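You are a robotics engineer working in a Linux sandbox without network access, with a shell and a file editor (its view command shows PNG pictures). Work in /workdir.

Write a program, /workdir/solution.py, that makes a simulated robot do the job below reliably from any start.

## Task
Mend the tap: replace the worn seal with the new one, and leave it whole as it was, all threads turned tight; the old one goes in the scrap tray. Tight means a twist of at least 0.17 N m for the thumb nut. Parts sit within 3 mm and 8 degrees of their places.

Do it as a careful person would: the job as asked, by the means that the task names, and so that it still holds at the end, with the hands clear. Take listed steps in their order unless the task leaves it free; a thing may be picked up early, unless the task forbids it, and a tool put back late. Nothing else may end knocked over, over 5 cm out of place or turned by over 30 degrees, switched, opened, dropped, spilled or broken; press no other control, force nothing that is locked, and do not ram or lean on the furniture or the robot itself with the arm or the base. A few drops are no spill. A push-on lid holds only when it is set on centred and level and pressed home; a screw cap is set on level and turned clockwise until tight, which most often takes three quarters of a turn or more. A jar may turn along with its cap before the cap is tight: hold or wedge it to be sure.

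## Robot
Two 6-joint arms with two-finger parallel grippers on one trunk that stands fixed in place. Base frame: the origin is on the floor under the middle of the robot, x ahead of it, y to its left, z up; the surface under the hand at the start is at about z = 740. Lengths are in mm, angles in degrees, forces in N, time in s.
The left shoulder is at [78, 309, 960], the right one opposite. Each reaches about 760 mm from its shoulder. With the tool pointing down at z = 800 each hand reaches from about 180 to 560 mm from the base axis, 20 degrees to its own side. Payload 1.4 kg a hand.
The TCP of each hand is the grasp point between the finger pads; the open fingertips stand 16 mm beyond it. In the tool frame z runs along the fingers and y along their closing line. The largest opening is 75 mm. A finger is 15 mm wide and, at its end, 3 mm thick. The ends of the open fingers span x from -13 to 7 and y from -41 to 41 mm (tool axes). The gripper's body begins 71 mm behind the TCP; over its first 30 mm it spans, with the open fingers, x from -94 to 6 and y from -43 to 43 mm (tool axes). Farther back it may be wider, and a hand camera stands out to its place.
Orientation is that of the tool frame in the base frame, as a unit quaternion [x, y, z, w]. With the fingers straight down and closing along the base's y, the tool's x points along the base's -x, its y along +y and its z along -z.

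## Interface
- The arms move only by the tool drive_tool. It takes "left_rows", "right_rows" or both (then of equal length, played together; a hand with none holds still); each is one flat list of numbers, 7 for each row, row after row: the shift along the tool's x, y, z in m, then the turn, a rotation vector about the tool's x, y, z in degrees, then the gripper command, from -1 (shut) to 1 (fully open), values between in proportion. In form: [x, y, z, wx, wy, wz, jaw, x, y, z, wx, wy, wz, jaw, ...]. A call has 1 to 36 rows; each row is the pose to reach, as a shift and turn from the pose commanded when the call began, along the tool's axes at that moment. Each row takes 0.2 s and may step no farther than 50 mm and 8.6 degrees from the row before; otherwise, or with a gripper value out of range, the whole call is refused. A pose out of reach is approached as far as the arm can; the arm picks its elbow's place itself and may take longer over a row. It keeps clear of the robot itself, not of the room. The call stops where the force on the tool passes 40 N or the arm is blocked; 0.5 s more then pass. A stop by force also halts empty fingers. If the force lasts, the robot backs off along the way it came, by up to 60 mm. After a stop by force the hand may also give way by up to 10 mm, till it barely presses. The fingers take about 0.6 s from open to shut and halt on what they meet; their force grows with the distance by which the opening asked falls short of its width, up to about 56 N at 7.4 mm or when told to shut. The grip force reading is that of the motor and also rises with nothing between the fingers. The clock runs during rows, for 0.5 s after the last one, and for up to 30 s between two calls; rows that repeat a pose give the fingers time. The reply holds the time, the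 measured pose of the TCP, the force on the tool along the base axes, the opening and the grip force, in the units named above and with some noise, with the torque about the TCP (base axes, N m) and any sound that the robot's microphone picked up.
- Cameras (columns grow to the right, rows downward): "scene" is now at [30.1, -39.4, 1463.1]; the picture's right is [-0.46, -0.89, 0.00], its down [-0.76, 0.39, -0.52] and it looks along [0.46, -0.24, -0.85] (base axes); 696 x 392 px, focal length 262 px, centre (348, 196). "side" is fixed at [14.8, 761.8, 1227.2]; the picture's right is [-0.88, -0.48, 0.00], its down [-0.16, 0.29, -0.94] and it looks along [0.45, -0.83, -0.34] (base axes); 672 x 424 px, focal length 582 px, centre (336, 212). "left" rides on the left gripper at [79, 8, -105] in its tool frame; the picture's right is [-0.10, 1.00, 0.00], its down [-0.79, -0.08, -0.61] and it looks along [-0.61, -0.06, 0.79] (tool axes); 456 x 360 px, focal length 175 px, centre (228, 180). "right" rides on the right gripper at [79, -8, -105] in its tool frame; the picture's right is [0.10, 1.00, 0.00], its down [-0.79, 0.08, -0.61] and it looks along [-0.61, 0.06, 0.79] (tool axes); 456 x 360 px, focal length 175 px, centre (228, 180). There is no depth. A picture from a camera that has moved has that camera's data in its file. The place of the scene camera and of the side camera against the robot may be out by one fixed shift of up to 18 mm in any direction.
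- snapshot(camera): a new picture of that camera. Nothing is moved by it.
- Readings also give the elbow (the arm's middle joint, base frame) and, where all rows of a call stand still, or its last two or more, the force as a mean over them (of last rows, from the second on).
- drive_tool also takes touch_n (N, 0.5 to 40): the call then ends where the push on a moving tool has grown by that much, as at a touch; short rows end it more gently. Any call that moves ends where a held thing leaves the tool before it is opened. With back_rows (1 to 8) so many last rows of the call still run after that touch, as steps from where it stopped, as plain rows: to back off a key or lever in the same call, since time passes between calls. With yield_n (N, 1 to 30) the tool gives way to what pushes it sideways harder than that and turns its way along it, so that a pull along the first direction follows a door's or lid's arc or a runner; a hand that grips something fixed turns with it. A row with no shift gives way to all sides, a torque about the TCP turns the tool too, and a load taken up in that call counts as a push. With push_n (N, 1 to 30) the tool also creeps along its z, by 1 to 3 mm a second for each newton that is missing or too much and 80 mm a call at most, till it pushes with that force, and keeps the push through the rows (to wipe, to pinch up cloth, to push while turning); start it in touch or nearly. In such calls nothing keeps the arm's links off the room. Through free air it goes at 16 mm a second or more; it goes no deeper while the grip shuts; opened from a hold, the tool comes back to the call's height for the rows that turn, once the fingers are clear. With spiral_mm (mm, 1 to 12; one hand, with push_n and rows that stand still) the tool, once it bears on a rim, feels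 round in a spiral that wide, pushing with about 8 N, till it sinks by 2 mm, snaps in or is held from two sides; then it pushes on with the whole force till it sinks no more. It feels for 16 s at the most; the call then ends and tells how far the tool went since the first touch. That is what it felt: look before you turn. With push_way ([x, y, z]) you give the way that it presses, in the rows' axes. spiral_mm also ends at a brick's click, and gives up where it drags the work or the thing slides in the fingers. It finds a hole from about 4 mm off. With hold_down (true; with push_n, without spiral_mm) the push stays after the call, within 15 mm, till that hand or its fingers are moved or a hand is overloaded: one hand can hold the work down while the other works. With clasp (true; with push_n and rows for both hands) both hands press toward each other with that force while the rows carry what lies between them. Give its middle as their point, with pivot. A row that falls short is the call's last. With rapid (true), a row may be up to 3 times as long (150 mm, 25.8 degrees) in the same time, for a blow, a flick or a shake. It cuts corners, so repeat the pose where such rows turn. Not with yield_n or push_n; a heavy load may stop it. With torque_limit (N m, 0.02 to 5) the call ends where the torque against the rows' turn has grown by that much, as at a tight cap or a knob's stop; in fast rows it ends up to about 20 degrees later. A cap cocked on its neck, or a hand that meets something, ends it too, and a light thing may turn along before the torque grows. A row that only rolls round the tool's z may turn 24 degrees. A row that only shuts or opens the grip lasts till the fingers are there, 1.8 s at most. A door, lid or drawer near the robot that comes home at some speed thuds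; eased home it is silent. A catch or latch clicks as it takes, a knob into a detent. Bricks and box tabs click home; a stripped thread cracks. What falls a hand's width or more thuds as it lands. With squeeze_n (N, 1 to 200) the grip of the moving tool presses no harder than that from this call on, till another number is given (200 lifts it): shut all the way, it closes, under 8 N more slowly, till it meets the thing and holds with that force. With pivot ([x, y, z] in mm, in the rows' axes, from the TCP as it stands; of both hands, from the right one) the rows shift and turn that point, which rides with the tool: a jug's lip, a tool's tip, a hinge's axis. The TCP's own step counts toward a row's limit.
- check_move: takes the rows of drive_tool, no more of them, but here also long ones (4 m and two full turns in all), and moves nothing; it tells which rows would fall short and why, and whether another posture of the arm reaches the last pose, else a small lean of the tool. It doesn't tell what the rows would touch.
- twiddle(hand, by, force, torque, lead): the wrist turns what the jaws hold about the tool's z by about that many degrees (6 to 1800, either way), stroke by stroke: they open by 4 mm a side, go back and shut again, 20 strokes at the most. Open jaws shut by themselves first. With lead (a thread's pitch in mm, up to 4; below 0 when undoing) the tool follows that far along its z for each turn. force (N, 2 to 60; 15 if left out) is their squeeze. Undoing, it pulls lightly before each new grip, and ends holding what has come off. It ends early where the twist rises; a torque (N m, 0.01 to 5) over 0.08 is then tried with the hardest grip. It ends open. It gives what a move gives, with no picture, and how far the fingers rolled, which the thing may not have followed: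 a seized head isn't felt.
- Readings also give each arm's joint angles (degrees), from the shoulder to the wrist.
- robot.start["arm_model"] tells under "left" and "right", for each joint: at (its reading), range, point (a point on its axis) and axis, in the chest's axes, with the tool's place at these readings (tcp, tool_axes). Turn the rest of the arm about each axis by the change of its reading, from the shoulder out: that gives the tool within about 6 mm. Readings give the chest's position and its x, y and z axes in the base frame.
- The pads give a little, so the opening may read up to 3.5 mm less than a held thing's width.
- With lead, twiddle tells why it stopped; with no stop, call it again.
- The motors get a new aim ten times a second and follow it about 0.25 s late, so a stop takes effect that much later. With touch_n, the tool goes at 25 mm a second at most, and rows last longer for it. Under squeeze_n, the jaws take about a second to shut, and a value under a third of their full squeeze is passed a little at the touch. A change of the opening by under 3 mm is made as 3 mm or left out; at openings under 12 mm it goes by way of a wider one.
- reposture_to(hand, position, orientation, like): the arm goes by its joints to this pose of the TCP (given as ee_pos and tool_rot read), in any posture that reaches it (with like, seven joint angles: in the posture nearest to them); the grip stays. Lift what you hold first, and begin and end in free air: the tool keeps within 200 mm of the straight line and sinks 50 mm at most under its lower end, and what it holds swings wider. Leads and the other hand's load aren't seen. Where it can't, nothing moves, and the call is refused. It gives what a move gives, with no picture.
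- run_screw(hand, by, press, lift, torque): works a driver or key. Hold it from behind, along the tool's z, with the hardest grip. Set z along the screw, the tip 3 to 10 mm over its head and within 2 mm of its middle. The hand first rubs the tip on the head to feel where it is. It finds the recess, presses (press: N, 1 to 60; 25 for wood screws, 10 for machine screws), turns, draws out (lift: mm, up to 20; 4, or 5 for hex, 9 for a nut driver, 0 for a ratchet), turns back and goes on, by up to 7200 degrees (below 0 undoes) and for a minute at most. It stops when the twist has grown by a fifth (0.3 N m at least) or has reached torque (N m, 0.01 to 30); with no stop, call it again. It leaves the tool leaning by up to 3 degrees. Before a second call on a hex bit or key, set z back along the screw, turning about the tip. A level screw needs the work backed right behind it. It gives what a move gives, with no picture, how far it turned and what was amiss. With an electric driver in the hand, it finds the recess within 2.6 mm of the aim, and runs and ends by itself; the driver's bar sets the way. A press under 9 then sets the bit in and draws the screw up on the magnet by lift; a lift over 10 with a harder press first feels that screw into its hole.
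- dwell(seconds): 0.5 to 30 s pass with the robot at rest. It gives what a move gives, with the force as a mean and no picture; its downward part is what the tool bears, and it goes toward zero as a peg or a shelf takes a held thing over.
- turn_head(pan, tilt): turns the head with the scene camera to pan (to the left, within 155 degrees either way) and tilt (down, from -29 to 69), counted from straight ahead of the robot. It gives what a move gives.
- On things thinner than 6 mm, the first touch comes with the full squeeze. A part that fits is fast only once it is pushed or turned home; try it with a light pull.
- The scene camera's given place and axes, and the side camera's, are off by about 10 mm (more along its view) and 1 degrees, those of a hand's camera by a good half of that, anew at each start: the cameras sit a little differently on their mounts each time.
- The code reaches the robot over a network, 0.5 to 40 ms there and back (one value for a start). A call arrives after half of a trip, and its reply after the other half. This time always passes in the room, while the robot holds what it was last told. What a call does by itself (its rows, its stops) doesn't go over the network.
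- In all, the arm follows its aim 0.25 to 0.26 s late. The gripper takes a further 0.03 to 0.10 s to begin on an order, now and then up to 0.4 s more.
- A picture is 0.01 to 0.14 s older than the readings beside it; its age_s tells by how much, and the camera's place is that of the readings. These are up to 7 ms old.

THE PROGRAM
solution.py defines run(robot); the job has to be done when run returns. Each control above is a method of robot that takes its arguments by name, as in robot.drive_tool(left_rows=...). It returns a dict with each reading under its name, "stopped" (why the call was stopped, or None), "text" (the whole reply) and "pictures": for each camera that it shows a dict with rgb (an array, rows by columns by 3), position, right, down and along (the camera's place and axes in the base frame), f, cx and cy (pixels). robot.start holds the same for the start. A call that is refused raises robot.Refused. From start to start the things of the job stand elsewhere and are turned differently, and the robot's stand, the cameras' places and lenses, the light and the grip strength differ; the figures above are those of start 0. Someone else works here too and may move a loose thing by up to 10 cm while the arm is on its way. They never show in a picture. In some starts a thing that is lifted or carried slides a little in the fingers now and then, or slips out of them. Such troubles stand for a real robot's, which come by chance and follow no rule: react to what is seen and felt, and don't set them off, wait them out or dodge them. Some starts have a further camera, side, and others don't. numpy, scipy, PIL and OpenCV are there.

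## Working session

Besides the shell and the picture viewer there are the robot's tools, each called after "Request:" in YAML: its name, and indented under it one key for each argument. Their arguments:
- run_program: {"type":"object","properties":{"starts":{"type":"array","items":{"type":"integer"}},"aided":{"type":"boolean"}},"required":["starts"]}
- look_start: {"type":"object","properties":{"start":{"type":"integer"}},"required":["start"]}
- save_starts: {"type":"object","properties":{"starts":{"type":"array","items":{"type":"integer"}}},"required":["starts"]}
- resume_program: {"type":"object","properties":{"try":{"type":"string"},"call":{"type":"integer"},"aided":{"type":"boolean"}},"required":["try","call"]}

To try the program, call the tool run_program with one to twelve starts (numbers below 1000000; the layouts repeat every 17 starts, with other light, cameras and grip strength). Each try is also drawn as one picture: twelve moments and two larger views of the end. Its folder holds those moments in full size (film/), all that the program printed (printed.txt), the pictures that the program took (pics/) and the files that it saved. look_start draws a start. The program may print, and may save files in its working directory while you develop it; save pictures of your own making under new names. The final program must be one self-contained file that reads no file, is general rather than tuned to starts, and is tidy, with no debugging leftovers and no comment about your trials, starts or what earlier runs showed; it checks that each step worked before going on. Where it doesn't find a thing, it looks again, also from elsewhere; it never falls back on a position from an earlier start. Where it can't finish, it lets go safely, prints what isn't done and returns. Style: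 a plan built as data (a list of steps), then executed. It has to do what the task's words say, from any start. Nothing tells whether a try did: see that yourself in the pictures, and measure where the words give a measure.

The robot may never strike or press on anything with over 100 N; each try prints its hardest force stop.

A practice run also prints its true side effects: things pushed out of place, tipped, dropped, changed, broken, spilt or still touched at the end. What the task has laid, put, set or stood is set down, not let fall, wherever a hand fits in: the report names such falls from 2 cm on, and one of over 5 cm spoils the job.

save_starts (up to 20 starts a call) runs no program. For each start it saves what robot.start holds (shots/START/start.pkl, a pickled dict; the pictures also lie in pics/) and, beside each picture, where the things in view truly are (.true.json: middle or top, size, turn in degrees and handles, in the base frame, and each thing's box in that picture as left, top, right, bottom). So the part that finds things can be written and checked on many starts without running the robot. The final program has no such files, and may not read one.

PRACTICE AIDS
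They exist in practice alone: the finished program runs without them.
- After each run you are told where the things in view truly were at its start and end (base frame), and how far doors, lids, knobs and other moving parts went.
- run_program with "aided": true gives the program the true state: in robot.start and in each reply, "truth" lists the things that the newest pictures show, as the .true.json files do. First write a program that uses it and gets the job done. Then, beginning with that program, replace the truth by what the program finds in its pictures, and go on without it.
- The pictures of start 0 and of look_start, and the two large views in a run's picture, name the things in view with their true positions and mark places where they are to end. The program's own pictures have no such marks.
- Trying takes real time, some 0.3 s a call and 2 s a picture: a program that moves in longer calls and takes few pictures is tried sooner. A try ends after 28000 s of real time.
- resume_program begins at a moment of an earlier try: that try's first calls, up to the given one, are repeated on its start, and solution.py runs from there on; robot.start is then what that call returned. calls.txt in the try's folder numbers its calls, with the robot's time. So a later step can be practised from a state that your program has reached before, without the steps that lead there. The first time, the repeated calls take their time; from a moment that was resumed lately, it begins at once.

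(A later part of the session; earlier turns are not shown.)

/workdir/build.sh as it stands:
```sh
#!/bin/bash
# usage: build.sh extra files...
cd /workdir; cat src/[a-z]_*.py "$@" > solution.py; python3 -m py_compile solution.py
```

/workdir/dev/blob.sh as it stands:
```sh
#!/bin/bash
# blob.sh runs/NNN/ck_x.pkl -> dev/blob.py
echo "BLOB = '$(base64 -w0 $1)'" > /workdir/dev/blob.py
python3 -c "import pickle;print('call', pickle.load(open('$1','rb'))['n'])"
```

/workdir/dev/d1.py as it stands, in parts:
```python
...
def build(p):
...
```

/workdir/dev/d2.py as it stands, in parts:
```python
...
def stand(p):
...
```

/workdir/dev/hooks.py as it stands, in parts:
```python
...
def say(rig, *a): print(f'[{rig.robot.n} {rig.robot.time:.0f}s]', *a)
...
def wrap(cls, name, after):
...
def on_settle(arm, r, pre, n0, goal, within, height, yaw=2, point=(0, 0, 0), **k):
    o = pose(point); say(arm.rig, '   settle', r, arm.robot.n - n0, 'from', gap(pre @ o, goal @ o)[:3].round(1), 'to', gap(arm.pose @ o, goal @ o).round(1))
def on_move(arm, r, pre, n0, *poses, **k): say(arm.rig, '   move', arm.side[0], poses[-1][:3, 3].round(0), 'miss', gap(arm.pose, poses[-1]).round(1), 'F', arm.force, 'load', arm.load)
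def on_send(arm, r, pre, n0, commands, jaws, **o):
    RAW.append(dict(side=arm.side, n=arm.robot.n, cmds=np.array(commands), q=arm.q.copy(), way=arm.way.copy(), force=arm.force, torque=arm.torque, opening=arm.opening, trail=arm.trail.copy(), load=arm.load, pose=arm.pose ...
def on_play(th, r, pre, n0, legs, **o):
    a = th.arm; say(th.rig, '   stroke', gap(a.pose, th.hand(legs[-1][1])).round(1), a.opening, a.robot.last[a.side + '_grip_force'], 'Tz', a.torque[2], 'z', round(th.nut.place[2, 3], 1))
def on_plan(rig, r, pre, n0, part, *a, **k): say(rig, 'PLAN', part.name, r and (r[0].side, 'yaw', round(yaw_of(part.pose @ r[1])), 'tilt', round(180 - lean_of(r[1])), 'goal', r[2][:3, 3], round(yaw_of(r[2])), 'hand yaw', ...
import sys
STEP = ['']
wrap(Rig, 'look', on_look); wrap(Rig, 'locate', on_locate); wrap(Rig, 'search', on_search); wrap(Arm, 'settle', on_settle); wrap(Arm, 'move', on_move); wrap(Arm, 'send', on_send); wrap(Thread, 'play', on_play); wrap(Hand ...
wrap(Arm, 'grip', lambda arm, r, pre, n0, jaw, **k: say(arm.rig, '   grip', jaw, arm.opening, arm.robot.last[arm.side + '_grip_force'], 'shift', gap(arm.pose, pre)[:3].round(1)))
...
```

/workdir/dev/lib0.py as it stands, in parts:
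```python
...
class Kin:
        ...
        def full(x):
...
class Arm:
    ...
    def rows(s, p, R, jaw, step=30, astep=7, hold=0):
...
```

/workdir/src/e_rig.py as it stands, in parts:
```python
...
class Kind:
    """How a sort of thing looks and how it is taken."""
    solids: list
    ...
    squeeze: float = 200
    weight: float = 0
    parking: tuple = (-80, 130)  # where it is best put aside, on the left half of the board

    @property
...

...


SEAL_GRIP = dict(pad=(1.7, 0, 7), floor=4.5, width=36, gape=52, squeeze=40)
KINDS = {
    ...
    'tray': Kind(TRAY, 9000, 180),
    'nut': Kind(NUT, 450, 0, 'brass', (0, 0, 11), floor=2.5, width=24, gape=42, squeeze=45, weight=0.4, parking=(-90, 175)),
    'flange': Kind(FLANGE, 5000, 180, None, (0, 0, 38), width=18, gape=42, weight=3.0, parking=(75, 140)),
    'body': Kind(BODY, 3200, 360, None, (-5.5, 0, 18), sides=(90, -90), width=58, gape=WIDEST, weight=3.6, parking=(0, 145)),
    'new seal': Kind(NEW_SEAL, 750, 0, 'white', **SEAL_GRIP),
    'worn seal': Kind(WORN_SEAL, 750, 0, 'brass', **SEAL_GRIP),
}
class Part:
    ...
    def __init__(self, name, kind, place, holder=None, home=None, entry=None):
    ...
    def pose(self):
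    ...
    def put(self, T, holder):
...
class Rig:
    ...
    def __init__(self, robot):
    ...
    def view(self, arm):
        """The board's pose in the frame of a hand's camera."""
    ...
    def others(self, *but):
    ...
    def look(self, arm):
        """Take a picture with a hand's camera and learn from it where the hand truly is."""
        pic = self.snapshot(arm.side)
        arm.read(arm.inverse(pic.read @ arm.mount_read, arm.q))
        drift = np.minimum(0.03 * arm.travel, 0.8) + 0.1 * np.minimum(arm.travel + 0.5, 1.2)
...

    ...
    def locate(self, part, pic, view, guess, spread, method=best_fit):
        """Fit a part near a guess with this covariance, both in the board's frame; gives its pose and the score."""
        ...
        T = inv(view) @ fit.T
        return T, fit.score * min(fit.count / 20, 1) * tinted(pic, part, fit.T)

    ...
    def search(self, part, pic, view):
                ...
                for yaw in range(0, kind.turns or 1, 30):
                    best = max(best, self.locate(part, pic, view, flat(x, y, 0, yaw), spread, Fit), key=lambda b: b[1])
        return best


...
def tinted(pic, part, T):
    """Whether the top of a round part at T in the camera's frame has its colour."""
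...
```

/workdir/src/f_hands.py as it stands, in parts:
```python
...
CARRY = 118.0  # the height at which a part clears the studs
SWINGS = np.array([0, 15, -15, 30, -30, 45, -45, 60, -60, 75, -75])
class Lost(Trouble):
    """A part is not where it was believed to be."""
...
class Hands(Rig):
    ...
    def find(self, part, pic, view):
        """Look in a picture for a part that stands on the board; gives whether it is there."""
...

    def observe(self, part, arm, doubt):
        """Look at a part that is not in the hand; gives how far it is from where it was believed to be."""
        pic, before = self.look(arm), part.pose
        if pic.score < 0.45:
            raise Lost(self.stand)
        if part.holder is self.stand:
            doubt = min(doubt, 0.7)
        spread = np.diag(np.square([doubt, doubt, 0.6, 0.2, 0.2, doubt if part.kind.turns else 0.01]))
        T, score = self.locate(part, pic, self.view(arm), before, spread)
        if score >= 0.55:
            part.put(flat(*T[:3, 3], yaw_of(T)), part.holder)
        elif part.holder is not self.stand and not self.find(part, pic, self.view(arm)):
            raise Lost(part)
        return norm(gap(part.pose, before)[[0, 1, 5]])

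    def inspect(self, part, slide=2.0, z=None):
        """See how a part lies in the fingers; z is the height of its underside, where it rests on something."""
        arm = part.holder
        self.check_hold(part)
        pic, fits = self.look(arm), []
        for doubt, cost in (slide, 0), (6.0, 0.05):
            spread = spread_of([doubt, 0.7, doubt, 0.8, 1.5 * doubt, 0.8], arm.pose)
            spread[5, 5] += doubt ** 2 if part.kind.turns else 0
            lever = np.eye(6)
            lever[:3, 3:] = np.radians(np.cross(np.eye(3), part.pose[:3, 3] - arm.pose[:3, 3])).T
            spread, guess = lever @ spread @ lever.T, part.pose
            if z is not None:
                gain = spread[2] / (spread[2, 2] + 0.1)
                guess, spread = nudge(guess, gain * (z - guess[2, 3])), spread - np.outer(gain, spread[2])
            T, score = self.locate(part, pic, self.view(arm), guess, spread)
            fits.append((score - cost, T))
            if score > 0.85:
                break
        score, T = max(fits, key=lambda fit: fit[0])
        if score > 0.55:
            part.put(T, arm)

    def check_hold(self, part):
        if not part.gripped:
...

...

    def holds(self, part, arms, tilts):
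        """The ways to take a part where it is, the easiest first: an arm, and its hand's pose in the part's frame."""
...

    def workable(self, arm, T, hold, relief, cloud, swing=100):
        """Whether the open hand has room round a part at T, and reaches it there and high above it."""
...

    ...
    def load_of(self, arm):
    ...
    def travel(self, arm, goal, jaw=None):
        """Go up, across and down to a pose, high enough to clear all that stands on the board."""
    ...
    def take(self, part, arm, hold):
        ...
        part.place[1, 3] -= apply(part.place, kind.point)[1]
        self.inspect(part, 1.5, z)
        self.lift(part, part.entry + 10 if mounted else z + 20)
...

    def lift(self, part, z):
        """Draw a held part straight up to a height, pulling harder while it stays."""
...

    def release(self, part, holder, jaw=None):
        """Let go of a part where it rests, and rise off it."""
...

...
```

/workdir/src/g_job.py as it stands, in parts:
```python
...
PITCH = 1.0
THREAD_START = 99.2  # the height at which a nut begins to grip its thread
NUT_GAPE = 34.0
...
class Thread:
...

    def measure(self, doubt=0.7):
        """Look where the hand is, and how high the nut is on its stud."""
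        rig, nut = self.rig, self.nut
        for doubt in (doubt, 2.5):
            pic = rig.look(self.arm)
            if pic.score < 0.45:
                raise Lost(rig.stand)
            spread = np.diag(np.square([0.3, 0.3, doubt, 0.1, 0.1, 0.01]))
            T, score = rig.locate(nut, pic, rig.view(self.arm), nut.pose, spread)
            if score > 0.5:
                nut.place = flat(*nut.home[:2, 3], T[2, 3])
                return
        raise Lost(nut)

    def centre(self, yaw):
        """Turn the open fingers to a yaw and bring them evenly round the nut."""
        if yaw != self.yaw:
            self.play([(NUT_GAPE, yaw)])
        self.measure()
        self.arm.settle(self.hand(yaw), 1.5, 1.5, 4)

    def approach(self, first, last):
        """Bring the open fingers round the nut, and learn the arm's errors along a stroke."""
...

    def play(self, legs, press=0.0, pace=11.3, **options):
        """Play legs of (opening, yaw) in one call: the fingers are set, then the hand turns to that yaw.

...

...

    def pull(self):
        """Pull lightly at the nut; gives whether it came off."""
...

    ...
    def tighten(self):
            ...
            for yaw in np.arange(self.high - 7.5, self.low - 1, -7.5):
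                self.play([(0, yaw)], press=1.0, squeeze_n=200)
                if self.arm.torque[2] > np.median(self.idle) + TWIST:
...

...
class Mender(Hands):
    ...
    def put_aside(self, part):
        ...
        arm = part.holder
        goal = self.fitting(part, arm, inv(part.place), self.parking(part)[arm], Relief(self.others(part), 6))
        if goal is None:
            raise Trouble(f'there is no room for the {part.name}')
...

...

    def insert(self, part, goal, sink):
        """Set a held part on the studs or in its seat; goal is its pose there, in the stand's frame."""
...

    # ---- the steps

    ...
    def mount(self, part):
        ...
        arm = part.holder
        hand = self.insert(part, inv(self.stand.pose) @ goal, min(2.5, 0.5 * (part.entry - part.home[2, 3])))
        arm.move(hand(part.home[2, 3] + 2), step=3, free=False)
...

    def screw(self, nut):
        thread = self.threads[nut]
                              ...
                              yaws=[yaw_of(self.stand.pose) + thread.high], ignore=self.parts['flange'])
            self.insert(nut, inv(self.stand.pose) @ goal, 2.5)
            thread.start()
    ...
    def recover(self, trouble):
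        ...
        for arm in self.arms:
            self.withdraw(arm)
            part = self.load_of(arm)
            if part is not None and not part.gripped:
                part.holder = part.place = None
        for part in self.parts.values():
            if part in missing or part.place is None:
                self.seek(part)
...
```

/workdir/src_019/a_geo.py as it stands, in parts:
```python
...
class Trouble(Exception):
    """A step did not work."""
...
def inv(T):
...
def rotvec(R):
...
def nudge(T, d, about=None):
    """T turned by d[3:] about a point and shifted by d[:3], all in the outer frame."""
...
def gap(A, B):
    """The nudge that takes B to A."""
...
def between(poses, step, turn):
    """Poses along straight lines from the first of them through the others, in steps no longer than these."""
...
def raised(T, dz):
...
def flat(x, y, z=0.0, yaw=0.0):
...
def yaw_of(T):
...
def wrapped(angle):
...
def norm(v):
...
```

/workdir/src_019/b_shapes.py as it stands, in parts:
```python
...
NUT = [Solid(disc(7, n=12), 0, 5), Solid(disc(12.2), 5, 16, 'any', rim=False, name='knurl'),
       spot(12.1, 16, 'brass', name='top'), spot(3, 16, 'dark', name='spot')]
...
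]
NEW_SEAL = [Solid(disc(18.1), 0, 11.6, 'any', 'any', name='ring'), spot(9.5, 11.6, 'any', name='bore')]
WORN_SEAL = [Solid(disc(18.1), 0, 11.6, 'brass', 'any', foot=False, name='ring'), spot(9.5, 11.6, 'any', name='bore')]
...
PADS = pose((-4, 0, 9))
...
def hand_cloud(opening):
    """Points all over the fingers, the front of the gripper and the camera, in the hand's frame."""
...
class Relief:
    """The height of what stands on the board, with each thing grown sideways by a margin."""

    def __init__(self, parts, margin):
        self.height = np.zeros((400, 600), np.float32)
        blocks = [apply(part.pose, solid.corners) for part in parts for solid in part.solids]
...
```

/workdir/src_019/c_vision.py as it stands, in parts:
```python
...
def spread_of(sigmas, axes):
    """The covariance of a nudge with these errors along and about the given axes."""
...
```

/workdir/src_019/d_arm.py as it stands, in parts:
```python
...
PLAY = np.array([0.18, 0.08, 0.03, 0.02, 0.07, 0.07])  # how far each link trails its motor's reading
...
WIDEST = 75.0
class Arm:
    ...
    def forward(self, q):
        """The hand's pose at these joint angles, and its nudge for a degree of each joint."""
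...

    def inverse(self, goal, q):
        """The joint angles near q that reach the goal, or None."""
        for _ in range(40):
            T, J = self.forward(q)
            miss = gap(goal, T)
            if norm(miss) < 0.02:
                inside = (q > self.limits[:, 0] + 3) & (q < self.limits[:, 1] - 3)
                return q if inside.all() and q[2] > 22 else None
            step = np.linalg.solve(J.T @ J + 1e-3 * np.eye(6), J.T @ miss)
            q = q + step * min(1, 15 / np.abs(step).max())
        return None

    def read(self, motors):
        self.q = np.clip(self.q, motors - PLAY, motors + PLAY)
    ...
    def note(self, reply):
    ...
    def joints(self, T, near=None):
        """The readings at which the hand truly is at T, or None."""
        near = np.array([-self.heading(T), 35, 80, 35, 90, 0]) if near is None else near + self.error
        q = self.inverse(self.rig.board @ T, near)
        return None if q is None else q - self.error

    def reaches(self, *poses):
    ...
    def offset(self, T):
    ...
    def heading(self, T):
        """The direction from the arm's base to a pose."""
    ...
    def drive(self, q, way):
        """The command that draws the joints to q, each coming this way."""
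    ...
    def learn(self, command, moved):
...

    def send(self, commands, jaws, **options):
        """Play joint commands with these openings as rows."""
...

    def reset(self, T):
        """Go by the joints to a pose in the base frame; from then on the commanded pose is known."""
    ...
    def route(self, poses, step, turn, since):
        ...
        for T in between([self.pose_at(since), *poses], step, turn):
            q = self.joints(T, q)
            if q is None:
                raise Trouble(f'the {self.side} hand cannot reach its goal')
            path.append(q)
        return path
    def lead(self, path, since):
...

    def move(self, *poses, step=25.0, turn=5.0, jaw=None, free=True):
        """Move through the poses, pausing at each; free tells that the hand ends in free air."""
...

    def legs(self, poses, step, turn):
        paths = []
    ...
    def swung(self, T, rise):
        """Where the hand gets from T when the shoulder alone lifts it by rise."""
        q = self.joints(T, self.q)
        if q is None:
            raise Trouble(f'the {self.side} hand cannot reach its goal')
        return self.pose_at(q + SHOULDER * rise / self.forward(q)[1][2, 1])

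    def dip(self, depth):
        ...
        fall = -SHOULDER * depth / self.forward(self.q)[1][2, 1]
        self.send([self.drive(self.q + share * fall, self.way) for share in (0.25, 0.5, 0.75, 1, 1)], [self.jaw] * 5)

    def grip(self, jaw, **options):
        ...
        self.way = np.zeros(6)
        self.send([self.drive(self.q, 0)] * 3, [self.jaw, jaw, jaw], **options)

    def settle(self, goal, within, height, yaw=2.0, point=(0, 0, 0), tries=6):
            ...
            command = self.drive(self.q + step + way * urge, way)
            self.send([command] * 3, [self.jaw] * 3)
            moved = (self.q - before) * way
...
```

```bash
cd /workdir && cp -r src src_020 && python3 - <<'EOF'
import re
def sub(path, old, new, count=1):
    s = open(path).read()
    assert s.count(old) >= 1, (path, old)
    open(path, 'w').write(s.replace(old, new, count))
A = 'src/d_arm.py'
s = open(A).read()
a, b = s.index("    def send(self"), s.index("    def reset(self")
s = s[:a] + '''    def send(self, commands, jaw=None, **options):
        """Set the fingers to an opening, then play joint commands as rows."""
        jaw = self.jaw if jaw is None else jaw
        pace = 3 if options.get('rapid') else 1
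        poses = [self.command] * (jaw != self.jaw)
        poses += between([self.command] + [self.forward(q)[0] for q in commands], 46 * pace, 8.5 * pace)
        for first in range(0, len(poses), 36):
            frame, numbers = PADS @ inv(self.command), []
            for T in poses[first:first + 36]:
                step = frame @ T @ inv(PADS)
                numbers += [*(step[:3, 3] / 1000), *rotvec(step), 2 * jaw / WIDEST - 1]
            before = self.q
            reply = self.robot.drive_tool(**{self.side + '_rows': [float(x) for x in numbers]}, **options)
            self.note(reply)
            self.command, self.jaw = T, jaw
            self.travel += np.abs(self.q - before)
            self.trail_spread[:, 0, 0] += np.minimum(0.004 * norm(self.q - before), 0.25) ** 2
            if reply['stopped']:
                self.way = np.zeros(6)
                self.command = self.forward(self.q - self.slack)[0]
                self.trail_spread[:, 0, 0] += 1
                raise Trouble(f"the {self.side} hand was stopped: {reply['stopped']}")

''' + s[b:]
a, b = s.index("    def move(self"), s.index("    def legs(self")
s = s[:a] + '''    def follow(self, paths, jaw=None, free=True, **options):
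        """Run along paths of joint angles, pausing after each; free tells that the hand ends in free air."""
        before, since, commands = self.q, self.q, []
        for path in paths:
            commands += self.lead(path, since)
            since = path[-1]
        self.send(commands + commands[-1:], jaw, **options)
        self.q = self.q - (self.way != 0) * (self.slack + self.way * PLAY)
        if free:
            self.learn(commands[-1], ((self.q - self.turned) * self.way > 0.4) & (np.abs(self.q - before) > 0.4))

    def move(self, *poses, step=25.0, turn=5.0, **options):
        """Move along straight lines through the poses."""
        self.follow(self.legs(poses, step, turn), **options)

''' + s[b:]
s = s.replace("(0.25, 0.5, 0.75, 1, 1)], [self.jaw] * 5)", "(0.25, 0.5, 0.75, 1, 1)])")
s = s.replace("        self.send([self.drive(self.q, 0)] * 3, [self.jaw, jaw, jaw], **options)", "        self.send([self.drive(self.q, 0)])\n        self.send([self.drive(self.q, 0)], jaw, **options)")
s = s.replace("self.send([command] * 3, [self.jaw] * 3)", "self.send([command] * 3)")
a, b = s.index("    def inverse(self"), s.index("    def read(self")
s = s[:a] + '''    def inverse(self, goal, q):
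        """The joint angles near q that come nearest to the goal, and how far off they stay."""
        for _ in range(40):
            T, J = self.forward(q)
            miss = gap(goal, T)
            if norm(miss) < 0.02:
                break
            step = np.linalg.solve(J.T @ J + 1e-3 * np.eye(6), J.T @ miss)
            q = q + step * min(1, 15 / np.abs(step).max())
        return q, norm(miss)

''' + s[b:]
s = s.replace('''        q = self.inverse(self.rig.board @ T, near)
        return None if q is None else q - self.error
''', '''        q, miss = self.inverse(self.rig.board @ T, near)
        inside = (q > self.limits[:, 0] + 3) & (q < self.limits[:, 1] - 3)
        return q - self.error if miss < 0.02 and inside.all() and q[2] > 22 else None

    def must_reach(self, T, near):
        q = self.joints(T, near)
        if q is None:
            raise Trouble(f'the {self.side} hand cannot reach its goal')
        return q
''')
s = s.replace('''            q = self.joints(T, q)
            if q is None:
                raise Trouble(f'the {self.side} hand cannot reach its goal')
            path.append(q)''', '''            q = self.must_reach(T, q)
            path.append(q)''')
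s = s.replace('''        q = self.joints(T, self.q)
        if q is None:
            raise Trouble(f'the {self.side} hand cannot reach its goal')
''', '''        q = self.must_reach(T, self.q)
''')
open(A, 'w').write(s)

E = 'src/e_rig.py'
sub(E, "arm.read(arm.inverse(pic.read @ arm.mount_read, arm.q))", "arm.read(arm.inverse(pic.read @ arm.mount_read, arm.q)[0])")
sub(E, "return T, fit.score * min(fit.count / 20, 1) * tinted(pic, part, fit.T)", "return T, fit.score * min(fit.count / 20, 1)")
sub(E, "                    best = max(best, self.locate(part, pic, view, flat(x, y, 0, yaw), spread, Fit), key=lambda b: b[1])",
"""                    T, score = self.locate(part, pic, view, flat(x, y, 0, yaw), spread, Fit)
                    if score > best[1] and tinted(pic, part, view @ T):
                        best = T, score""")
sub(E, "    weight: float = 0\n", "    weight: float = 0\n    push: float = 8  # the force with which it is pressed home\n")
sub(E, "SEAL_GRIP = dict(pad=(1.7, 0, 7), floor=4.5, width=36, gape=52, squeeze=40)", "SEAL_GRIP = dict(pad=(1.7, 0, 7), floor=5.2, width=36, gape=52, squeeze=45, push=30)")
sub(E, "'new seal': Kind(NEW_SEAL,", "'new seal': Kind(SEAL,")
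sub(E, "'worn seal': Kind(WORN_SEAL,", "'worn seal': Kind(SEAL,")
B = 'src/b_shapes.py'
s = open(B).read()
s = s.replace("NEW_SEAL = [", "SEAL = [")
s = re.sub(r"WORN_SEAL = .*\n", "", s)
s = s.replace('''    def __init__(self, parts, margin):
        self.height = np.zeros((400, 600), np.float32)''', '''    def __init__(self, parts, margin, ground=0.0):
        self.height = np.full((400, 600), ground, np.float32)''')
open(B, 'w').write(s)
EOF
grep -n "pic.fits" src/*.py dev/hooks.py; cat dev/replay.py dev/load.py dev/zoom.py dev/z2.py dev/t12.py
```

```text
src/e_rig.py:146:        pic.score, state, self.spread, pic.fits = max(trials, key=lambda trial: trial[0])
dev/hooks.py:42:    say(rig, f'look#{len(LOG) - 1}', arm.side[0], 'jump', gap(arm.pose, pre)[:3].round(1), [(round(float(f.score), 2), f.count) for f in pic.fits], 'stand', rig.state[16:].round(1))
from load import *
import time
run = sys.argv[1]; log = getlog(run); a, b = int(sys.argv[2]), int(sys.argv[3])
st = pickle.load(open(f"/workdir/shots/{int(run.split('_')[1]) % 17}/start.pkl", 'rb'))
class R:
    def __init__(s, start): s.start = start
m = Mender(R(st)); first = True
for i, e in list(enumerate(log))[a:b]:
    if e['side'] == 'scene' or e['tag'] == 'cal': continue
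    arm = getattr(m, e['side']); pic = topic(e); m.snapshot = lambda c: pic
    if first: m.believe(e['state'].copy()); m.spread = np.diag(np.square([0.5] * 12 + [0.3] * 7)); first = False
    arm.travel = np.abs(arm.q - e['q']); arm.q = e['q'].copy(); arm.mount, arm.opening = e['mount'], e['opening']
    arm.mount_read = inv(pic.read) @ arm.forward(arm.q)[0]
    o = m.left if arm is m.right else m.right
    for k, T in e['parts'].items():
        if k != 'stand': m.parts[k].place, m.parts[k].holder = T, None
    t0 = time.time(); pre = arm.pose; m.look(arm)
    old = inv(e['view']) @ arm.mount
    print(i, e['tag'], e['side'][0], 'jump', gap(arm.pose, pre)[:3].round(1), 'vs old', gap(arm.pose, old).round(1), [(round(float(f.score), 2), f.count) for f in pic.fits], m.state[16:].round(1), f'{time.time() - t0:.1f}s')
import glob, pickle, sys, os
exec(''.join(open(f).read() for f in sorted(glob.glob('/workdir/src/[a-z]_*.py'))))
from PIL import Image
np.set_printoptions(suppress=True, linewidth=200, precision=2)
def getlog(n):
    n, _, k = str(n).partition('_')
    return pickle.load(open(glob.glob(f'/workdir/runs/{int(n):03d}_' + (f'start{k}' if k else '*') + '/log.pkl')[0], 'rb'))
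def topic(e):
    p = Picture(dict(rgb=e['rgb'], f=e['focal'], cx=e['centre'][0] + .5, cy=e['centre'][1] + .5, position=e['read'][:3, 3], right=e['read'][:3, 0], down=e['read'][:3, 1], along=e['read'][:3, 2]))
    return p
def draw(pic, es, scale=3, crop=None, label='', flip=True, gain=1.0):
    im = cv2.resize(np.clip(pic.rgb * gain, 0, 255).astype(np.uint8), None, fx=scale, fy=scale, interpolation=cv2.INTER_CUBIC)
    for e, col in zip(es, [(255, 0, 255), (0, 255, 255), (255, 255, 0), (255, 128, 0), (0, 0, 255)] * 3):
        for u in e['uv']:
            x, y = np.rint((u + .5) * scale - .5).astype(int); k = 2 if scale > 2 else 1; im[max(y, 0):y + k, max(x, 0):x + k] = col
    if crop: im = im[crop[1] * scale:crop[3] * scale, crop[0] * scale:crop[2] * scale]
    im = np.ascontiguousarray(im[::-1, ::-1] if flip else im)
    cv2.putText(im, label, (4, 14), cv2.FONT_HERSHEY_SIMPLEX, 0.5, (255, 255, 0), 1)
    return im
def grid(ims, cols, out='/workdir/pics/m.png'):
    ims = list(ims)
    while len(ims) % cols: ims.append(np.zeros_like(ims[0]))
    Image.fromarray(np.vstack([np.hstack(ims[i:i + cols]) for i in range(0, len(ims), cols)])).save(out)
def solids_of(k): return KINDS['nut' if 'nut' in k else k].solids
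def overlay(e):
    pic = topic(e); v = e['view']
    G = [(BOARD, v)] + [(solids_of(k), v @ T) for k, T in e['parts'].items() if T is not None] + [(fingers(o), v @ T) for T, o in e['hands'].values()]
    return [outline(pic, g[0], g[1], [h for h in G if h is not g]) for g in G]
# zoom.py run cols px halfwidth_mm x,y,z overlay idx...
from load import *
def zoom(e, P, half, px, es=(), label=''):
    pic = topic(e); C = apply(e['view'], P); uv = pic.project(C); r = half * pic.focal / C[2]; k = px / (2 * r)
    M = np.array([[-k, 0, px / 2 + k * uv[0]], [0, -k, px / 2 + k * uv[1]]])
    im = cv2.warpAffine(pic.rgb, M, (px, px), flags=cv2.INTER_CUBIC)
    for ed, col in zip(es, [(255, 0, 255), (0, 255, 255), (255, 255, 0), (255, 128, 0), (0, 0, 255)] * 3):
        for u in ed['uv']:
            x, y = np.rint(M @ np.r_[u, 1]).astype(int)
            if 0 <= x < px and 0 <= y < px: im[y:y + 2, x:x + 2] = col
    cv2.putText(im, label, (4, 14), cv2.FONT_HERSHEY_SIMPLEX, 0.5, (255, 255, 0), 1)
    return im
if __name__ == '__main__':
    log = getlog(sys.argv[1]); cols, px, half = map(int, sys.argv[2:5]); ov = int(sys.argv[6])
    def at(e): return e['parts'][sys.argv[5]][:3, 3] + (0, 0, 8) if sys.argv[5] in e['parts'] else np.array(sys.argv[5].split(','), float)
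    grid([zoom(e, at(e), half, px, overlay(e) if ov else [], f"{i} n{e['n']} {e['tag']}") for i in map(int, sys.argv[7:]) for e in [log[i]]], cols)
# z2.py cols px half overlay run_start:idx:part ...
from zoom import *
cols, px, half, ov = map(int, sys.argv[1:5]); ims = []; logs = {}
for a in sys.argv[5:]:
    run, i, part = a.split(':'); log = logs.setdefault(run, None) or getlog(run); logs[run] = log; e = log[int(i)]
    P = e['parts'][part][:3, 3] + (0, 0, 8) if part in e['parts'] else np.array(part.split(','), float)
    ims.append(zoom(e, P, half, px, overlay(e) if ov else [], f"{run} #{i} {part}"))
grid(ims, cols)
# true pose of a part relative to the stand after each DIP
from load import *
import re
name = sys.argv[1]
for run in sys.argv[2:]:
    log = getlog(run); n, k = run.split('_'); txt = open(f'/workdir/runs/{int(n):03d}_start{k}/printed.txt').read()
    dips = [(int(m.group(1)), m.group(2)) for m in re.finditer(r'\[(\d+) \d+s\]    DIP (.*)', txt)]
    print('==', run)
    for c, s in dips[:14]:
        e = next(e for e in log if e['n'] == c + 1)
        if name not in e['tag']: continue
        tr = {t['name']: t for t in e['truth']}; d = np.array(tr[name]['centre']) - tr['tap stand']['centre']
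        est = inv(e['parts']['stand']) @ e['parts'][name]
        print(c, 'true', d, 'tilt', tr[name]['tilt'], 'est', est[:3, 3].round(1), rotvec(est)[:2].round(1), s[:40])
```

```bash
cd /workdir && python3 - <<'EOF'
def sub(path, old, new, count=1):
    s = open(path).read()
    assert s.count(old) >= 1, (path, old)
    open(path, 'w').write(s.replace(old, new, count))
def block(path, start, end, new):
    s = open(path).read()
    a = s.index(start); b = s.index(end, a + 1) if end else len(s)
    open(path, 'w').write(s[:a] + new + s[b:])
F, G, E = 'src/f_hands.py', 'src/g_job.py', 'src/e_rig.py'
sub(E, "'nut': Kind(NUT, 450, 0, 'brass',", "'nut': Kind(NUT, 450, 0, None,")
block(F, "    def observe(", "    def check_hold(", '''    def observe(self, part, arm, doubt):
        """Look at a part that is not in the hand; gives how far it is from where it was believed to be."""
        pic, before = self.look(arm), part.pose
        if pic.score < 0.45:
            raise Lost(self.stand)
        doubt, height = (0.3, 1.5) if part.holder is self.stand else (doubt, 0.5)
        spread = np.diag(np.square([doubt, doubt, height, 0.2, 0.2, doubt if part.kind.turns else 0.01]))
        T, score = self.locate(part, pic, self.view(arm), before, spread)
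        if score >= (0.55 if part.holder is None else 0.4):
            part.put(flat(*T[:3, 3], yaw_of(T)), part.holder)
        elif part.holder is not self.stand and not self.find(part, pic, self.view(arm)):
            raise Lost(part)
        return norm(gap(part.pose, before)[[0, 1, 5]])

    def inspect(self, part, z=None):
        """See how a part lies in the fingers; z is the height of its underside, where it rests on something."""
        arm = part.holder
        self.check_hold(part)
        pic, fits = self.look(arm), []
        for doubt, cost in (0.3 if z is None else 1.5, 0), (2.5, 0.05), (6.0, 0.1):
            spread = spread_of([doubt, 0.6, doubt, 0.6, 1.5 * doubt + 0.3, 0.6], arm.pose)
            spread[5, 5] += doubt ** 2 if part.kind.turns else 0
            lever = np.eye(6)
            lever[:3, 3:] = np.radians(np.cross(np.eye(3), part.pose[:3, 3] - arm.pose[:3, 3])).T
            spread, guess = lever @ spread @ lever.T, part.pose
            if z is not None:
                gain = spread[2] / (spread[2, 2] + 0.1)
                guess, spread = nudge(guess, gain * (z - guess[2, 3])), spread - np.outer(gain, spread[2])
            T, score = self.locate(part, pic, self.view(arm), guess, spread)
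            fits.append((score - cost, T))
            if score > 0.8:
                break
        score, T = max(fits, key=lambda fit: fit[0])
        if score > 0.55:
            part.put(T, arm)

''')
block(F, "    def holds(", "    def workable(", '''    def holds(self, part, goals, tilts):
        """The ways to take a part where it is, the easiest first: an arm, and its hand's pose in the part's frame."""
        T, kind, options = part.pose, part.kind, []
        relief, cloud = Relief(self.others(part), 6), hand_cloud(kind.gape)
        for arm in filter(goals.get, goals):
            ahead, far = arm.heading(T) - yaw_of(T), max(norm(arm.offset(T)), norm(arm.offset(goals[arm][0])))
            for yaw, tilt in itertools.product(kind.sides or ahead + SWINGS, tilts):
                effort = abs(tilt - 20) / 10 + abs(wrapped(yaw - ahead)) / 40 + far / 40
                options.append((effort, arm, kind.hold(yaw, tilt)))
        for _, arm, hold in sorted(options, key=lambda option: option[0]):
            if self.workable(arm, T, hold, relief, cloud):
                yield arm, hold

''')
sub(F, "self.inspect(part, 1.5, z)", "self.inspect(part, z)")
block(F, "    def release(", None, '''    def release(self, part, holder, z):
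        """Let go of a part that rests at the height z, and rise off it."""
        arm, T = part.holder, part.pose
        arm.load = 0.0
        arm.grip(part.kind.gape)
        part.put(flat(*T[:2, 3], z, yaw_of(T)), holder)
        arm.move(raised(arm.pose, z + part.kind.height + 18 - arm.pose[2, 3]), step=8)

    def set_down(self, part, goal, holder=None):
        """Carry a held part to a level pose, lower it till it rests and let go."""
        arm = part.holder
        self.inspect(part)
        self.travel(arm, raised(goal, 20) @ inv(part.place))
        self.inspect(part)
        arm.move(raised(goal, 5) @ inv(part.place), step=5, free=False)
        arm.load = 0.0
        arm.move(raised(goal, -2.5) @ inv(part.place), step=2.5, free=False)
        self.check_hold(part)
        self.release(part, holder, goal[2, 3])
        self.observe(part, arm, 4)

    def withdraw(self, arm):
        """Raise a hand clear of the work, with the part that it holds if that is free."""
        part = self.load_of(arm)
        if part is not None:
            try:
                self.check_hold(part)
                return self.lift(part, max(CARRY, part.pose[2, 3]))
            except Lost:
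                part.holder = part.place = None
            except Trouble:
                self.release(part, self.stand, part.pose[2, 3])
        arm.load = 0.0
        if arm.jaw == 0 and arm.opening > 5:
            arm.grip(min(arm.opening + 12, WIDEST))
        if arm.pose[2, 3] < 150:
            arm.move(raised(arm.pose, 160 - arm.pose[2, 3]), step=10)


''')
block(G, "    def measure(", "    def approach(", '''    def measure(self, doubt=0.7):
        """Look where the hand is, and how high the nut is on its stud."""
        rig, nut = self.rig, self.nut
        pic = rig.look(self.arm)
        if pic.score < 0.45:
            raise Lost(rig.stand)
        spread = np.diag(np.square([0.3, 0.3, doubt, 0.1, 0.1, 0.01]))
        T, score = rig.locate(nut, pic, rig.view(self.arm), nut.pose, spread)
        if score > 0.5:
            nut.place = flat(*nut.home[:2, 3], T[2, 3])

    def centre(self, yaw):
        """Turn the open fingers to a yaw and bring them evenly round the nut."""
        if yaw != self.yaw:
            self.turn(yaw, NUT_GAPE)
        self.measure()
        self.arm.settle(self.hand(yaw), 1.5, 1.5, 4)

''')
block(G, "    def play(", "    def pull(", '''    def turn(self, yaw, jaw, **options):
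        """Set the fingers, then turn the hand about the stud to a yaw; shut fingers aim a little low."""
        arm, path = self.arm, [self.arm.q]
        for step in np.linspace(self.yaw, yaw, int(abs(yaw - self.yaw) / 11.3) + 2)[1:]:
            q = arm.must_reach(raised(self.hand(step), -1.0 * (jaw == 0)), path[-1])
            path.append(q - self.bend * (step - self.yaw))
        arm.follow([path[1:]], jaw, free=jaw > 0, rapid=True, **options)
        self.rig.state[arm.errors] += self.bend * (yaw - self.yaw)
        self.yaw = yaw

    def stroke(self, first, last, squeeze):
        """Turn the nut, taking a new grip unless the hand is at the first yaw."""
        if self.yaw != first:
            self.turn(first, NUT_GAPE)
            self.arm.settle(self.hand(first), 2.2, 1.8, 6, tries=3)
        self.turn(last, 0, squeeze_n=squeeze)
        if self.arm.opening < self.nut.kind.width - 6:
            raise Lost(self.nut)
        self.nut.place[2, 3] = np.clip(self.height + PITCH * (last - first) / 360, self.nut.home[2, 3], THREAD_START)

''')
sub(G, "self.play([(0, yaw)], press=1.0, squeeze_n=200)", "self.turn(yaw, 0, squeeze_n=200)")
sub(G, "Relief(self.others(part), 6))\n        if goal is None", "Relief(self.others(part), 6, -6))\n        if goal is None")
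block(G, "    def insert(", "    # ---- the steps", '''    def insert(self, part, goal):
        """Set a held part on the studs or its seat; goal is its pose there, in the stand's frame."""
        arm = part.holder

        def hand(z, shift=(0, 0)):
            return self.stand.pose @ flat(*(goal[:2, 3] + shift), z, yaw_of(goal)) @ inv(part.place)

        self.inspect(part)
        self.travel(arm, hand(part.entry + 14))
        for attempt in range(10):
            shift = 0.4 * attempt ** 0.7 * np.array([np.cos(2.4 * attempt), np.sin(2.4 * attempt)])
            for _ in range(3):
                self.inspect(part)
                before = arm.pose
                aim = arm.swung(hand(part.entry, shift), 4)
                aimed = arm.settle(aim, 0.7, 2.0, 0.6 if part.kind.turns else 4, part.place[:3, 3])
                if aimed and norm(gap(arm.pose, before)[:3]) < 4:
                    break
            arm.dip(part.pose[2, 3] - part.entry + 6)
            self.inspect(part)
            if part.pose[2, 3] < part.entry - part.kind.sink:
                return hand
            arm.move(arm.swung(arm.pose, 6), step=4, free=False)
        raise Trouble(f'the {part.name} does not go on')

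    def seated(self, part):
        return part.holder is self.stand and part.place[2, 3] < part.home[2, 3] + 1.3

''')
sub(E, "    push: float = 8  # the force with which it is pressed home\n", "    sink: float = 2.5  # how far past its entry it goes without a push\n    push: float = 8  # the force with which it is pressed home\n")
sub(E, "squeeze=45, push=30)", "squeeze=45, sink=-1.5, push=30)")
block(G, "        hand = self.insert(part,", "    def screw(", '''        hand, home = self.insert(part, inv(self.stand.pose) @ goal), part.home[2, 3]
        arm.move(hand(home + 2), step=3, free=False)
        for arm.load in np.arange(0, -part.kind.push - 8, -3.0):
            arm.move(hand(home - 2), step=2, free=False)
            if arm.force[2] > part.kind.push:
                break
        self.check_hold(part)
        if part.pose[2, 3] > home + 8:
            raise Trouble(f'the {part.name} jams')
        part.put(hand(home) @ part.place, arm)
        self.release(part, self.stand, home + 0.7)
        self.observe(part, arm, 1)
        if not self.seated(part):
            raise Trouble(f'the {part.name} does not go home')

''')
sub(G, "self.insert(nut, inv(self.stand.pose) @ goal, 2.5)", "self.insert(nut, inv(self.stand.pose) @ goal)")
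block(G, "            self.withdraw(arm)\n", "        for part in self.parts.values():\n            if part in missing", "            self.withdraw(arm)\n")
H = 'dev/hooks.py'
sub(H, "def on_send(arm, r, pre, n0, commands, jaws, **o):", "def on_send(arm, r, pre, n0, commands, jaw=None, **o):\n    if arm.robot.time > globals().get('LIMIT', 2200): raise SystemError('too long')")
block(H, "def on_play(", "def on_plan(", """def on_play(th, r, pre, n0, yaw, jaw, **o):
    a = th.arm; say(th.rig, '   stroke' if jaw == 0 else '   back', gap(a.pose, th.hand(yaw)).round(1), a.opening, a.robot.last[a.side + '_grip_force'], 'Tz', a.torque[2], 'z', round(th.nut.place[2, 3], 1), 'yaw', yaw)
""")
sub(H, "wrap(Thread, 'play', on_play)", "wrap(Thread, 'turn', on_play)")
sub(H, "    o = pose(point); say(", "    o = pose(point); arm.robot.n > n0 and say(")
EOF
sed -n '/def mount/,/def screw/p' src/g_job.py; dev/blob.sh runs/020_start24/ck_6.pkl; echo "LIMIT=1500" > dev/lim.py; ./build.sh dev/hooks.py dev/blob.py dev/lim.py; python3 dev/t10.py 7 2>&1 | tail -12 || true
```

```text
    def mount(self, part):
        if self.seated(part):
            return
        homes = [part.home @ flat(0, 0, 0, yaw) for yaw in range(0, 360, part.kind.turns or 360)]
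        goal = self.bring(part, lambda: dict.fromkeys(self.arms, [self.stand.pose @ home for home in homes]))
        arm = part.holder
        hand, home = self.insert(part, inv(self.stand.pose) @ goal), part.home[2, 3]
        arm.move(hand(home + 2), step=3, free=False)
        for arm.load in np.arange(0, -part.kind.push - 8, -3.0):
            arm.move(hand(home - 2), step=2, free=False)
            if arm.force[2] > part.kind.push:
                break
        self.check_hold(part)
        if part.pose[2, 3] > home + 8:
            raise Trouble(f'the {part.name} jams')
        part.put(hand(home) @ part.place, arm)
        self.release(part, self.stand, home + 0.7)
        self.observe(part, arm, 1)
        if not self.seated(part):
            raise Trouble(f'the {part.name} does not go home')

    def screw(self, nut):
call 223
7 [422.   0.]
   left nut l y50 t20 -> [-90 180]/-39 y0 0s
   right nut r y40 t20 -> [ -90 -180]/-51 y0 0s
   flange r y15 t20 -> [  45 -150]/-90 y-56 1s
   body l y-50 t20 -> [ 15 150]/90 y22 1s
   worn seal r y15 t20 -> [   0 -265]/-49 y0 1s
   new seal l y-30 t20 -> [0 0]/-12 y-15 1s
   body l y22 t20 -> [0 0]/-0 y-50 1s
   flange r y-15 t20 -> [0 0]/-0 y56 1s
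   left nut l y-0 t20 -> [ 0 46]/-0 y50 1s
   right nut r y0 t20 -> [  0 -46]/0 y40 1s
```

Request:
resume_program:
  try: "020_start24"
  call: 223
  aided: true

```text
start 24: the program ran to its end; ended at 1393 s after 603 calls; force stops 0; side effects: none; picture: runs/021_start24/film.png
truly, at the start (base frame, mm): new seal middle [441.0, 214.0, 758.0], turned -37.0 degrees; valve body middle [416.0, -16.0, 819.0], turned -90.0 degrees; nozzle flange middle [422.0, 0.0, 865.0], turned -90.0 degrees; thumb nut middle [422.0, 46.0, 853.0], turned -90.0 degrees; thumb nut middle [422.0, -46.0, 853.0], turned -90.0 degrees; tap scrap top [422.0, -265.0, 756.0], turned -90.0 degrees; tap stand middle [422.0, 0.0, 804.0], turned -90.0 degrees; green parts board middle [422.0, 0.0, 746.0], turned -90.0 degrees; scrap tray middle [422.0, -265.0, 766.0], turned -90.0 degrees
truly, at the end (base frame, mm): new seal middle [422.0, 0.0, 804.0], turned -80.0 degrees; valve body middle [417.0, -15.0, 819.0], turned -90.0 degrees; nozzle flange middle [422.0, 1.0, 865.0], turned -90.0 degrees; thumb nut middle [422.0, 46.0, 853.0], turned -115.0 degrees; thumb nut middle [422.0, -46.0, 853.0], turned -115.0 degrees; worn seal middle [420.0, -266.0, 762.0], turned -141.0 degrees; tap scrap top [422.0, -265.0, 756.0], turned -90.0 degrees; scrap tray middle [422.0, -265.0, 766.0], turned -90.0 degrees; blue work t-shirt middle [605.0, 568.0, 784.0], its own corners (two of the hem, then the upper outer ends) [[699.0, 577.0, 745.0], [594.0, 549.0, 742.0], [685.0, 697.0, 752.0], [674.0, 508.0, 741.0]], the middle of its top edge [494.0, 600.0, 745.0], 12% lying open; tap stand middle [422.0, 0.0, 804.0], turned -90.0 degrees
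                                                                                                                                                                                                                                                                                                                                                                                                                                                                                                                                                                                                                                                                                                                                                                                                                                                                                                                                                                                                                                                                                                                                                                                                                                                                                                                                                                                                                                                                                                                                                                                                                                                                                                                                                                                                                                                                                                                                                                                                                                                                                                                                                                                                                                                                                                                                                                                                                                                                                                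                                                                                                  .
```

```bash
cd /workdir && grep -n -E "=====|DIP|STOPPED|TEXT|RECOVERED|^(mount|screw)|END" runs/021_start24/printed.txt | cut -c1-170; awk '/===== 7/{f=1} /===== 8/{f=0} f' runs/021_start24/printed.txt | cut -c1-170 | tail -60
```

```text
1:[223 485s] ===== 6 mount new seal real 0
33:[259 530s]    DIP 9.6 [-1.1  0.9 -4.4  0.4  0.4 -0. ] F [-4.2  2.7  2.9]
54:[278 553s] ===== 7 mount body real 138
86:[317 604s]    DIP 9.8 [-0.8  0.5 -5.4  0.4  0.5 -0. ] F [-4.1  3.8 -1.6]
99:[341 628s]    DIP 10.2 [ 0.1 -0.1 -7.6  0.4  0.5  0. ] F [-1.7  2.7 -2.7]
109:[349 641s] ===== 8 mount flange real 263
142:[391 699s]    DIP 9.0 [-0.7 -0.5 -6.5 -0.5  0.6 -0. ] F [-3.1 -1.8 -3. ]
153:mount flange: the flange does not go home
154:[400 710s] RECOVERED the flange does not go home
185:[441 755s]    DIP 11.2 [-0.9 -0.6 -7.3 -0.6  0.7  0. ] F [-2.6 -1.4 -2.5]
198:[465 780s]    DIP 11.4 [ -1.2  -1.1 -10.2  -0.8   0.9   0. ] F [-5.8 -5.3 -4.2]
209:[474 790s] ===== 9 screw left nut real 523
242:[516 842s]    DIP 8.9 [-1.2  0.9 -5.4  0.5  0.6  0. ] F [-6.1  4.1  0.1]
255:[540 866s]    DIP 9.6 [-1.4  0.9 -7.6  0.6  0.8 -0. ] F [-5.4  4.8  0.7]
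323:[601 1044s] ===== 10 screw right nut real 1085
356:[642 1094s]    DIP 10.7 [-0.6 -0.3 -3.7 -0.3  0.5  0. ] F [-8. -6.  2.]
369:[666 1119s]    DIP 11.4 [-0.4 -0.3 -4.1 -0.2  0.4 -0. ] F [-3.7 -2.6  4.6]
382:[690 1143s]    DIP 11.1 [-0.5 -0.4 -4.3 -0.3  0.4  0. ] F [-3.6 -2.   3.3]
395:[714 1168s]    DIP 9.4 [-0.5 -0.4 -2.4 -0.2  0.2 -0. ] F [-5.6 -2.8  3.3]
402:[721 1174s]    DIP 11.0 [-0.9 -0.6 -4.5 -0.3  0.5 -0. ] F [-4.8 -2.8  4. ]
415:[745 1199s]    DIP 9.9 [-0.5 -0.3 -2.8 -0.2  0.3  0. ] F [-8.9 -5.1  2.3]
424:[751 1203s]    DIP 8.9 [-1.8  0.2 -7.3 -0.2  1.   0.2] F [-2.4 -1.8  1.7]
499:[824 1388s] ===== 11 stand_clear None real 1808
502:[826 1393s] END real 1812
[278 553s] ===== 7 mount body real 138
[278 553s] PLAN body ('left', 'yaw', 0, 'tilt', 20, 'goal', array([-0.32, -0.1 , 50.  ]), 0, 'hand yaw', -90)
[279 555s]    move l [ -4.   4. 133.] miss [ 0.1  0.2  0.7 -0.1 -0.1  0. ] F [-0.8  0.7 -3.7] load 0.0
[280 560s]    move l [ 13. 146.  63.] miss [-0.1  2.6  1.1  0.1  0.5  0.4] F [0.3 0.1 3.1] load 0.0
[281 560s] look#10 l jump [-0.5 -2.4  1.7] [(1.0, 58), (0.81, 264)] stand [-0.2 -0.2 -0.1]
[281 560s]    body [ 12.7 151.5   0.5] [-0.  -0.  89.8] moved [-0.   0.   0.2] score 0.95 true-est [ 0.4 -0.9 -0.5] yaw 90 tilt 0
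[282 562s]    move l [ 13. 146.  49.] miss [ 0.2 -0.1  0.9 -0.1 -0.4  0.1] F [1.4 0.7 3.9] load 0.0
[283 562s] look#11 l jump [ 0.4  0.2 -0.4] [(0.98, 56), (0.86, 235)] stand [-0.2 -0.2 -0.1]
[283 562s]    body [ 12.5 151.5   0.4] [-0.  -0.  89.9] moved [-0.2  0.  -0. ] score 0.93 true-est [ 0.5 -0.9 -0.5] yaw 90 tilt 0
[284 564s]    move l [ 12. 146.  22.] miss [ 0.5  0.  -0.5  0.1 -0.   0. ] F [ 1.1 -0.3  3. ] load 0.0
[285 564s] look#12 l jump [ 0.1  0.1 -0.6] [(1.0, 29), (0.78, 185)] stand [-0.1 -0.2 -0.1]
[285 564s]    body [ 12.4 151.5   0.4] [ 0.  -0.  89.9] moved [-0.1  0.1 -0.1] score 0.94 true-est [ 0.6 -1.  -0.4] yaw 90 tilt 0
[286 566s]    settle True 1 from [-1.   0.8 -1. ] to [-0.9  0.4 -0.9  0.1  0.5  0.3]
[287 568s]    settle True 1 from [ 0.9 -0.3  3. ] to [-0.1  0.1  0.9  0.   0.2  0.3]
[289 569s]    grip 0 57.7 60.3 shift [-0.1  0.  -0. ]
[290 569s] look#13 l jump [ 0.4 -0.3 -0.1] [(0.97, 29), (0.84, 192)] stand [-0.1 -0.3 -0.1]
[290 569s]    body [ 12.8 151.5   0.3] [-0.1 -0.1 89.9] moved [-0.   0.1 -0.1] score 0.94 true-est [ 0.3 -1.  -0.3] yaw 90 tilt 0
[291 572s]    move l [ 13. 146.  39.] miss [-0.8  0.4 -4.   0.1  0.2 -0. ] F [-1.3  0.4 -7.8] load 3.6
[292 573s]    move l [ 13. 146.  43.] miss [-1.   0.4 -3.4  0.1  0.2  0. ] F [-0.9  0.6 -7. ] load 3.6
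[293 573s] look#14 l jump [ 0.3 -0.2 -0.1] [(0.96, 45), (0.8, 223)] stand [-0.  -0.3 -0.1]
[293 573s]    body [ 12.  151.8  20.8] [ 0.1 -0.  89.9] moved [ 0.  0. -0.] score 0.9 true-est [ 1.  -1.2 -0.8] yaw 90 tilt 0
[294 576s]    move l [ 12. 146. 130.] miss [ 0.6 -0.3 -0.2 -0.1 -0.3 -0. ] F [-0.8  1.5 -6.6] load 3.6
[295 581s]    move l [ -6.   0. 137.] miss [ 0.3  0.2  2.1  0.  -0.3 -0.4] F [-9.6  7.8 -6.7] load 3.6
[296 581s] look#15 l jump [ 3.2  2.4 -0.8] [(1.0, 69), (0.95, 317)] stand [-0.2 -0.3 -0.1]
[296 581s]    body [  3.4   2.6 119.3] [ 0.6 -0.6 -0.3] moved [ 0.   0.  -0.1] score 0.86 true-est [ 0.4 -0.5 -1. ] yaw 0 tilt 1
[302 588s]    settle False 6 from [ 3.1  3.3 11.3] to [-0.3 -0.1  0.1  0.5  1.5 -0.2]
[303 588s] look#16 l jump [ 0.  -0.  -0.3] [(1.0, 66), (0.95, 294)] stand [-0.2 -0.3 -0. ]
[303 588s]    body [  0.1  -0.8 107.8] [ 0.3  1.2 -0.2] moved [ 0. -0. -0.] score 0.88 true-est [ 0.2 -0.1 -0.8] yaw 0 tilt 1
[309 595s]    settle False 6 from [-0.2 -0.1 -0.2] to [ 0.1 -0.2 -0.5  0.6  1.5 -0.4]
[310 595s] look#17 l jump [-0.1  0.1  0.5] [(0.97, 67), (0.94, 296)] stand [-0.2 -0.3 -0. ]
[310 595s]    body [  0.3  -0.9 108. ] [ 0.2  0.9 -0.5] moved [ 0.1 -0.  -0. ] score 0.88 true-est [ 0.1 -0.1 -1. ] yaw 0 tilt 1
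[316 602s]    settle False 6 from [ 0.  -0.2 -0. ] to [ 1.1  1.3 -0.2  0.9  1.1 -0. ]
[317 604s]    DIP 9.8 [-0.8  0.5 -5.4  0.4  0.5 -0. ] F [-4.1  3.8 -1.6]
[318 604s] look#18 l jump [ 0.1 -0.1  0.4] [(1.0, 68), (0.91, 300)] stand [-0.2 -0.3 -0. ]
[318 604s]    body [  0.5   1.1 102.7] [ 1.   1.2 -0.1] moved [-0. -0. -0.] score 0.86 true-est [-0.3  0.2 -0.6] yaw 0 tilt 2
[319 605s]    move l [ -4.   0. 128.] miss [-0.   0.  -0.4  0.   0.   0. ] F [ 5.2 -4.9 -4.9] load 3.6
[320 605s] look#19 l jump [-0.1  0.1 -0.5] [(1.0, 67), (0.98, 301)] stand [-0.2 -0.3 -0. ]
[320 605s]    body [  1.4   0.3 107.8] [ 0.6  0.8 -0.1] moved [ 0. -0.  0.] score 0.88 true-est [-0.1 -0.1 -0.7] yaw 0 tilt 1
[326 612s]    settle False 6 from [ 1.4  0.7 -0.2] to [ 0.3 -0.6 -0.3  0.5  1.5 -0.1]
[327 612s] look#20 l jump [ 0.2 -0.1  0.7] [(0.97, 68), (0.93, 296)] stand [-0.2 -0.3 -0. ]
[327 612s]    body [  0.5  -1.2 108.4] [ 0.1  1.  -0.1] moved [ 0.1 -0.   0. ] score 0.86 true-est [-0.3  0.2 -0.4] yaw 0 tilt 1
[333 620s]    settle False 6 from [ 0.6 -0.8  0.4] to [-1.1  0.6  0.2  0.7  1.7  0. ]
[334 620s] look#21 l jump [0.  0.2 0.5] [(1.0, 67), (0.94, 295)] stand [-0.2 -0.2 -0. ]
[334 620s]    body [ -1.2   0.4 108.7] [0.4 1.3 0. ] moved [-0.  0. -0.] score 0.84 true-est [ 0.3 -0.2 -0.7] yaw 0 tilt 2
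[340 627s]    settle False 6 from [-1.1  0.7  0.7] to [-0.6  0.5  0.3  0.7  1.5 -0.4]
[341 628s]    DIP 10.2 [ 0.1 -0.1 -7.6  0.4  0.5  0. ] F [-1.7  2.7 -2.7]
[342 628s] look#22 l jump [ 0.2  0.5 -0.2] [(0.97, 69), (0.95, 293)] stand [-0.3 -0.3  0. ]
[342 628s]    body [ -0.5   0.6 100.3] [ 0.7  1.6 -0.4] moved [-0.  -0.1 -0. ] score 0.88 true-est [-0.3 -0.4 -0.2] yaw 0 tilt 2
[343 633s]    move l [-6.  0. 71.] miss [ 0.7  0.3  2.6 -0.  -0.3  0. ] F [ 1.5  0.2 -0.9] load 3.6
[344 635s]    move l [-6.  0. 67.] miss [ 0.5  0.6  2.3  0.2 -0.1  0.2] F [ 2.7 -1.   6.1] load 0.0
[345 636s]    move l [-6.  0. 67.] miss [ 0.2  0.6  1.6  0.3 -0.1  0.1] F [0.8 0.3 8.2] load -3.0
[347 639s]    grip 75.0 74.7 0.0 shift [-0.3  0.2 -0. ]
[348 641s]    move l [ -6.   1. 103.] miss [-0.5  0.4 -0.7  0.1  0.2 -0. ] F [ 0.6 -0.8 -3.7] load 0.0
[349 641s] look#23 l jump [0.2 0.2 0.5] [(1.0, 73), (0.92, 297)] stand [-0.3 -0.2  0. ]
[349 641s]    body [-0.3  0.2 49.9] [-0.1  0.1  0.1] moved [ 0.2  0.2 -0.8] score 0.85 true-est [0.7 0.8 0.1] yaw 0 tilt 0
```

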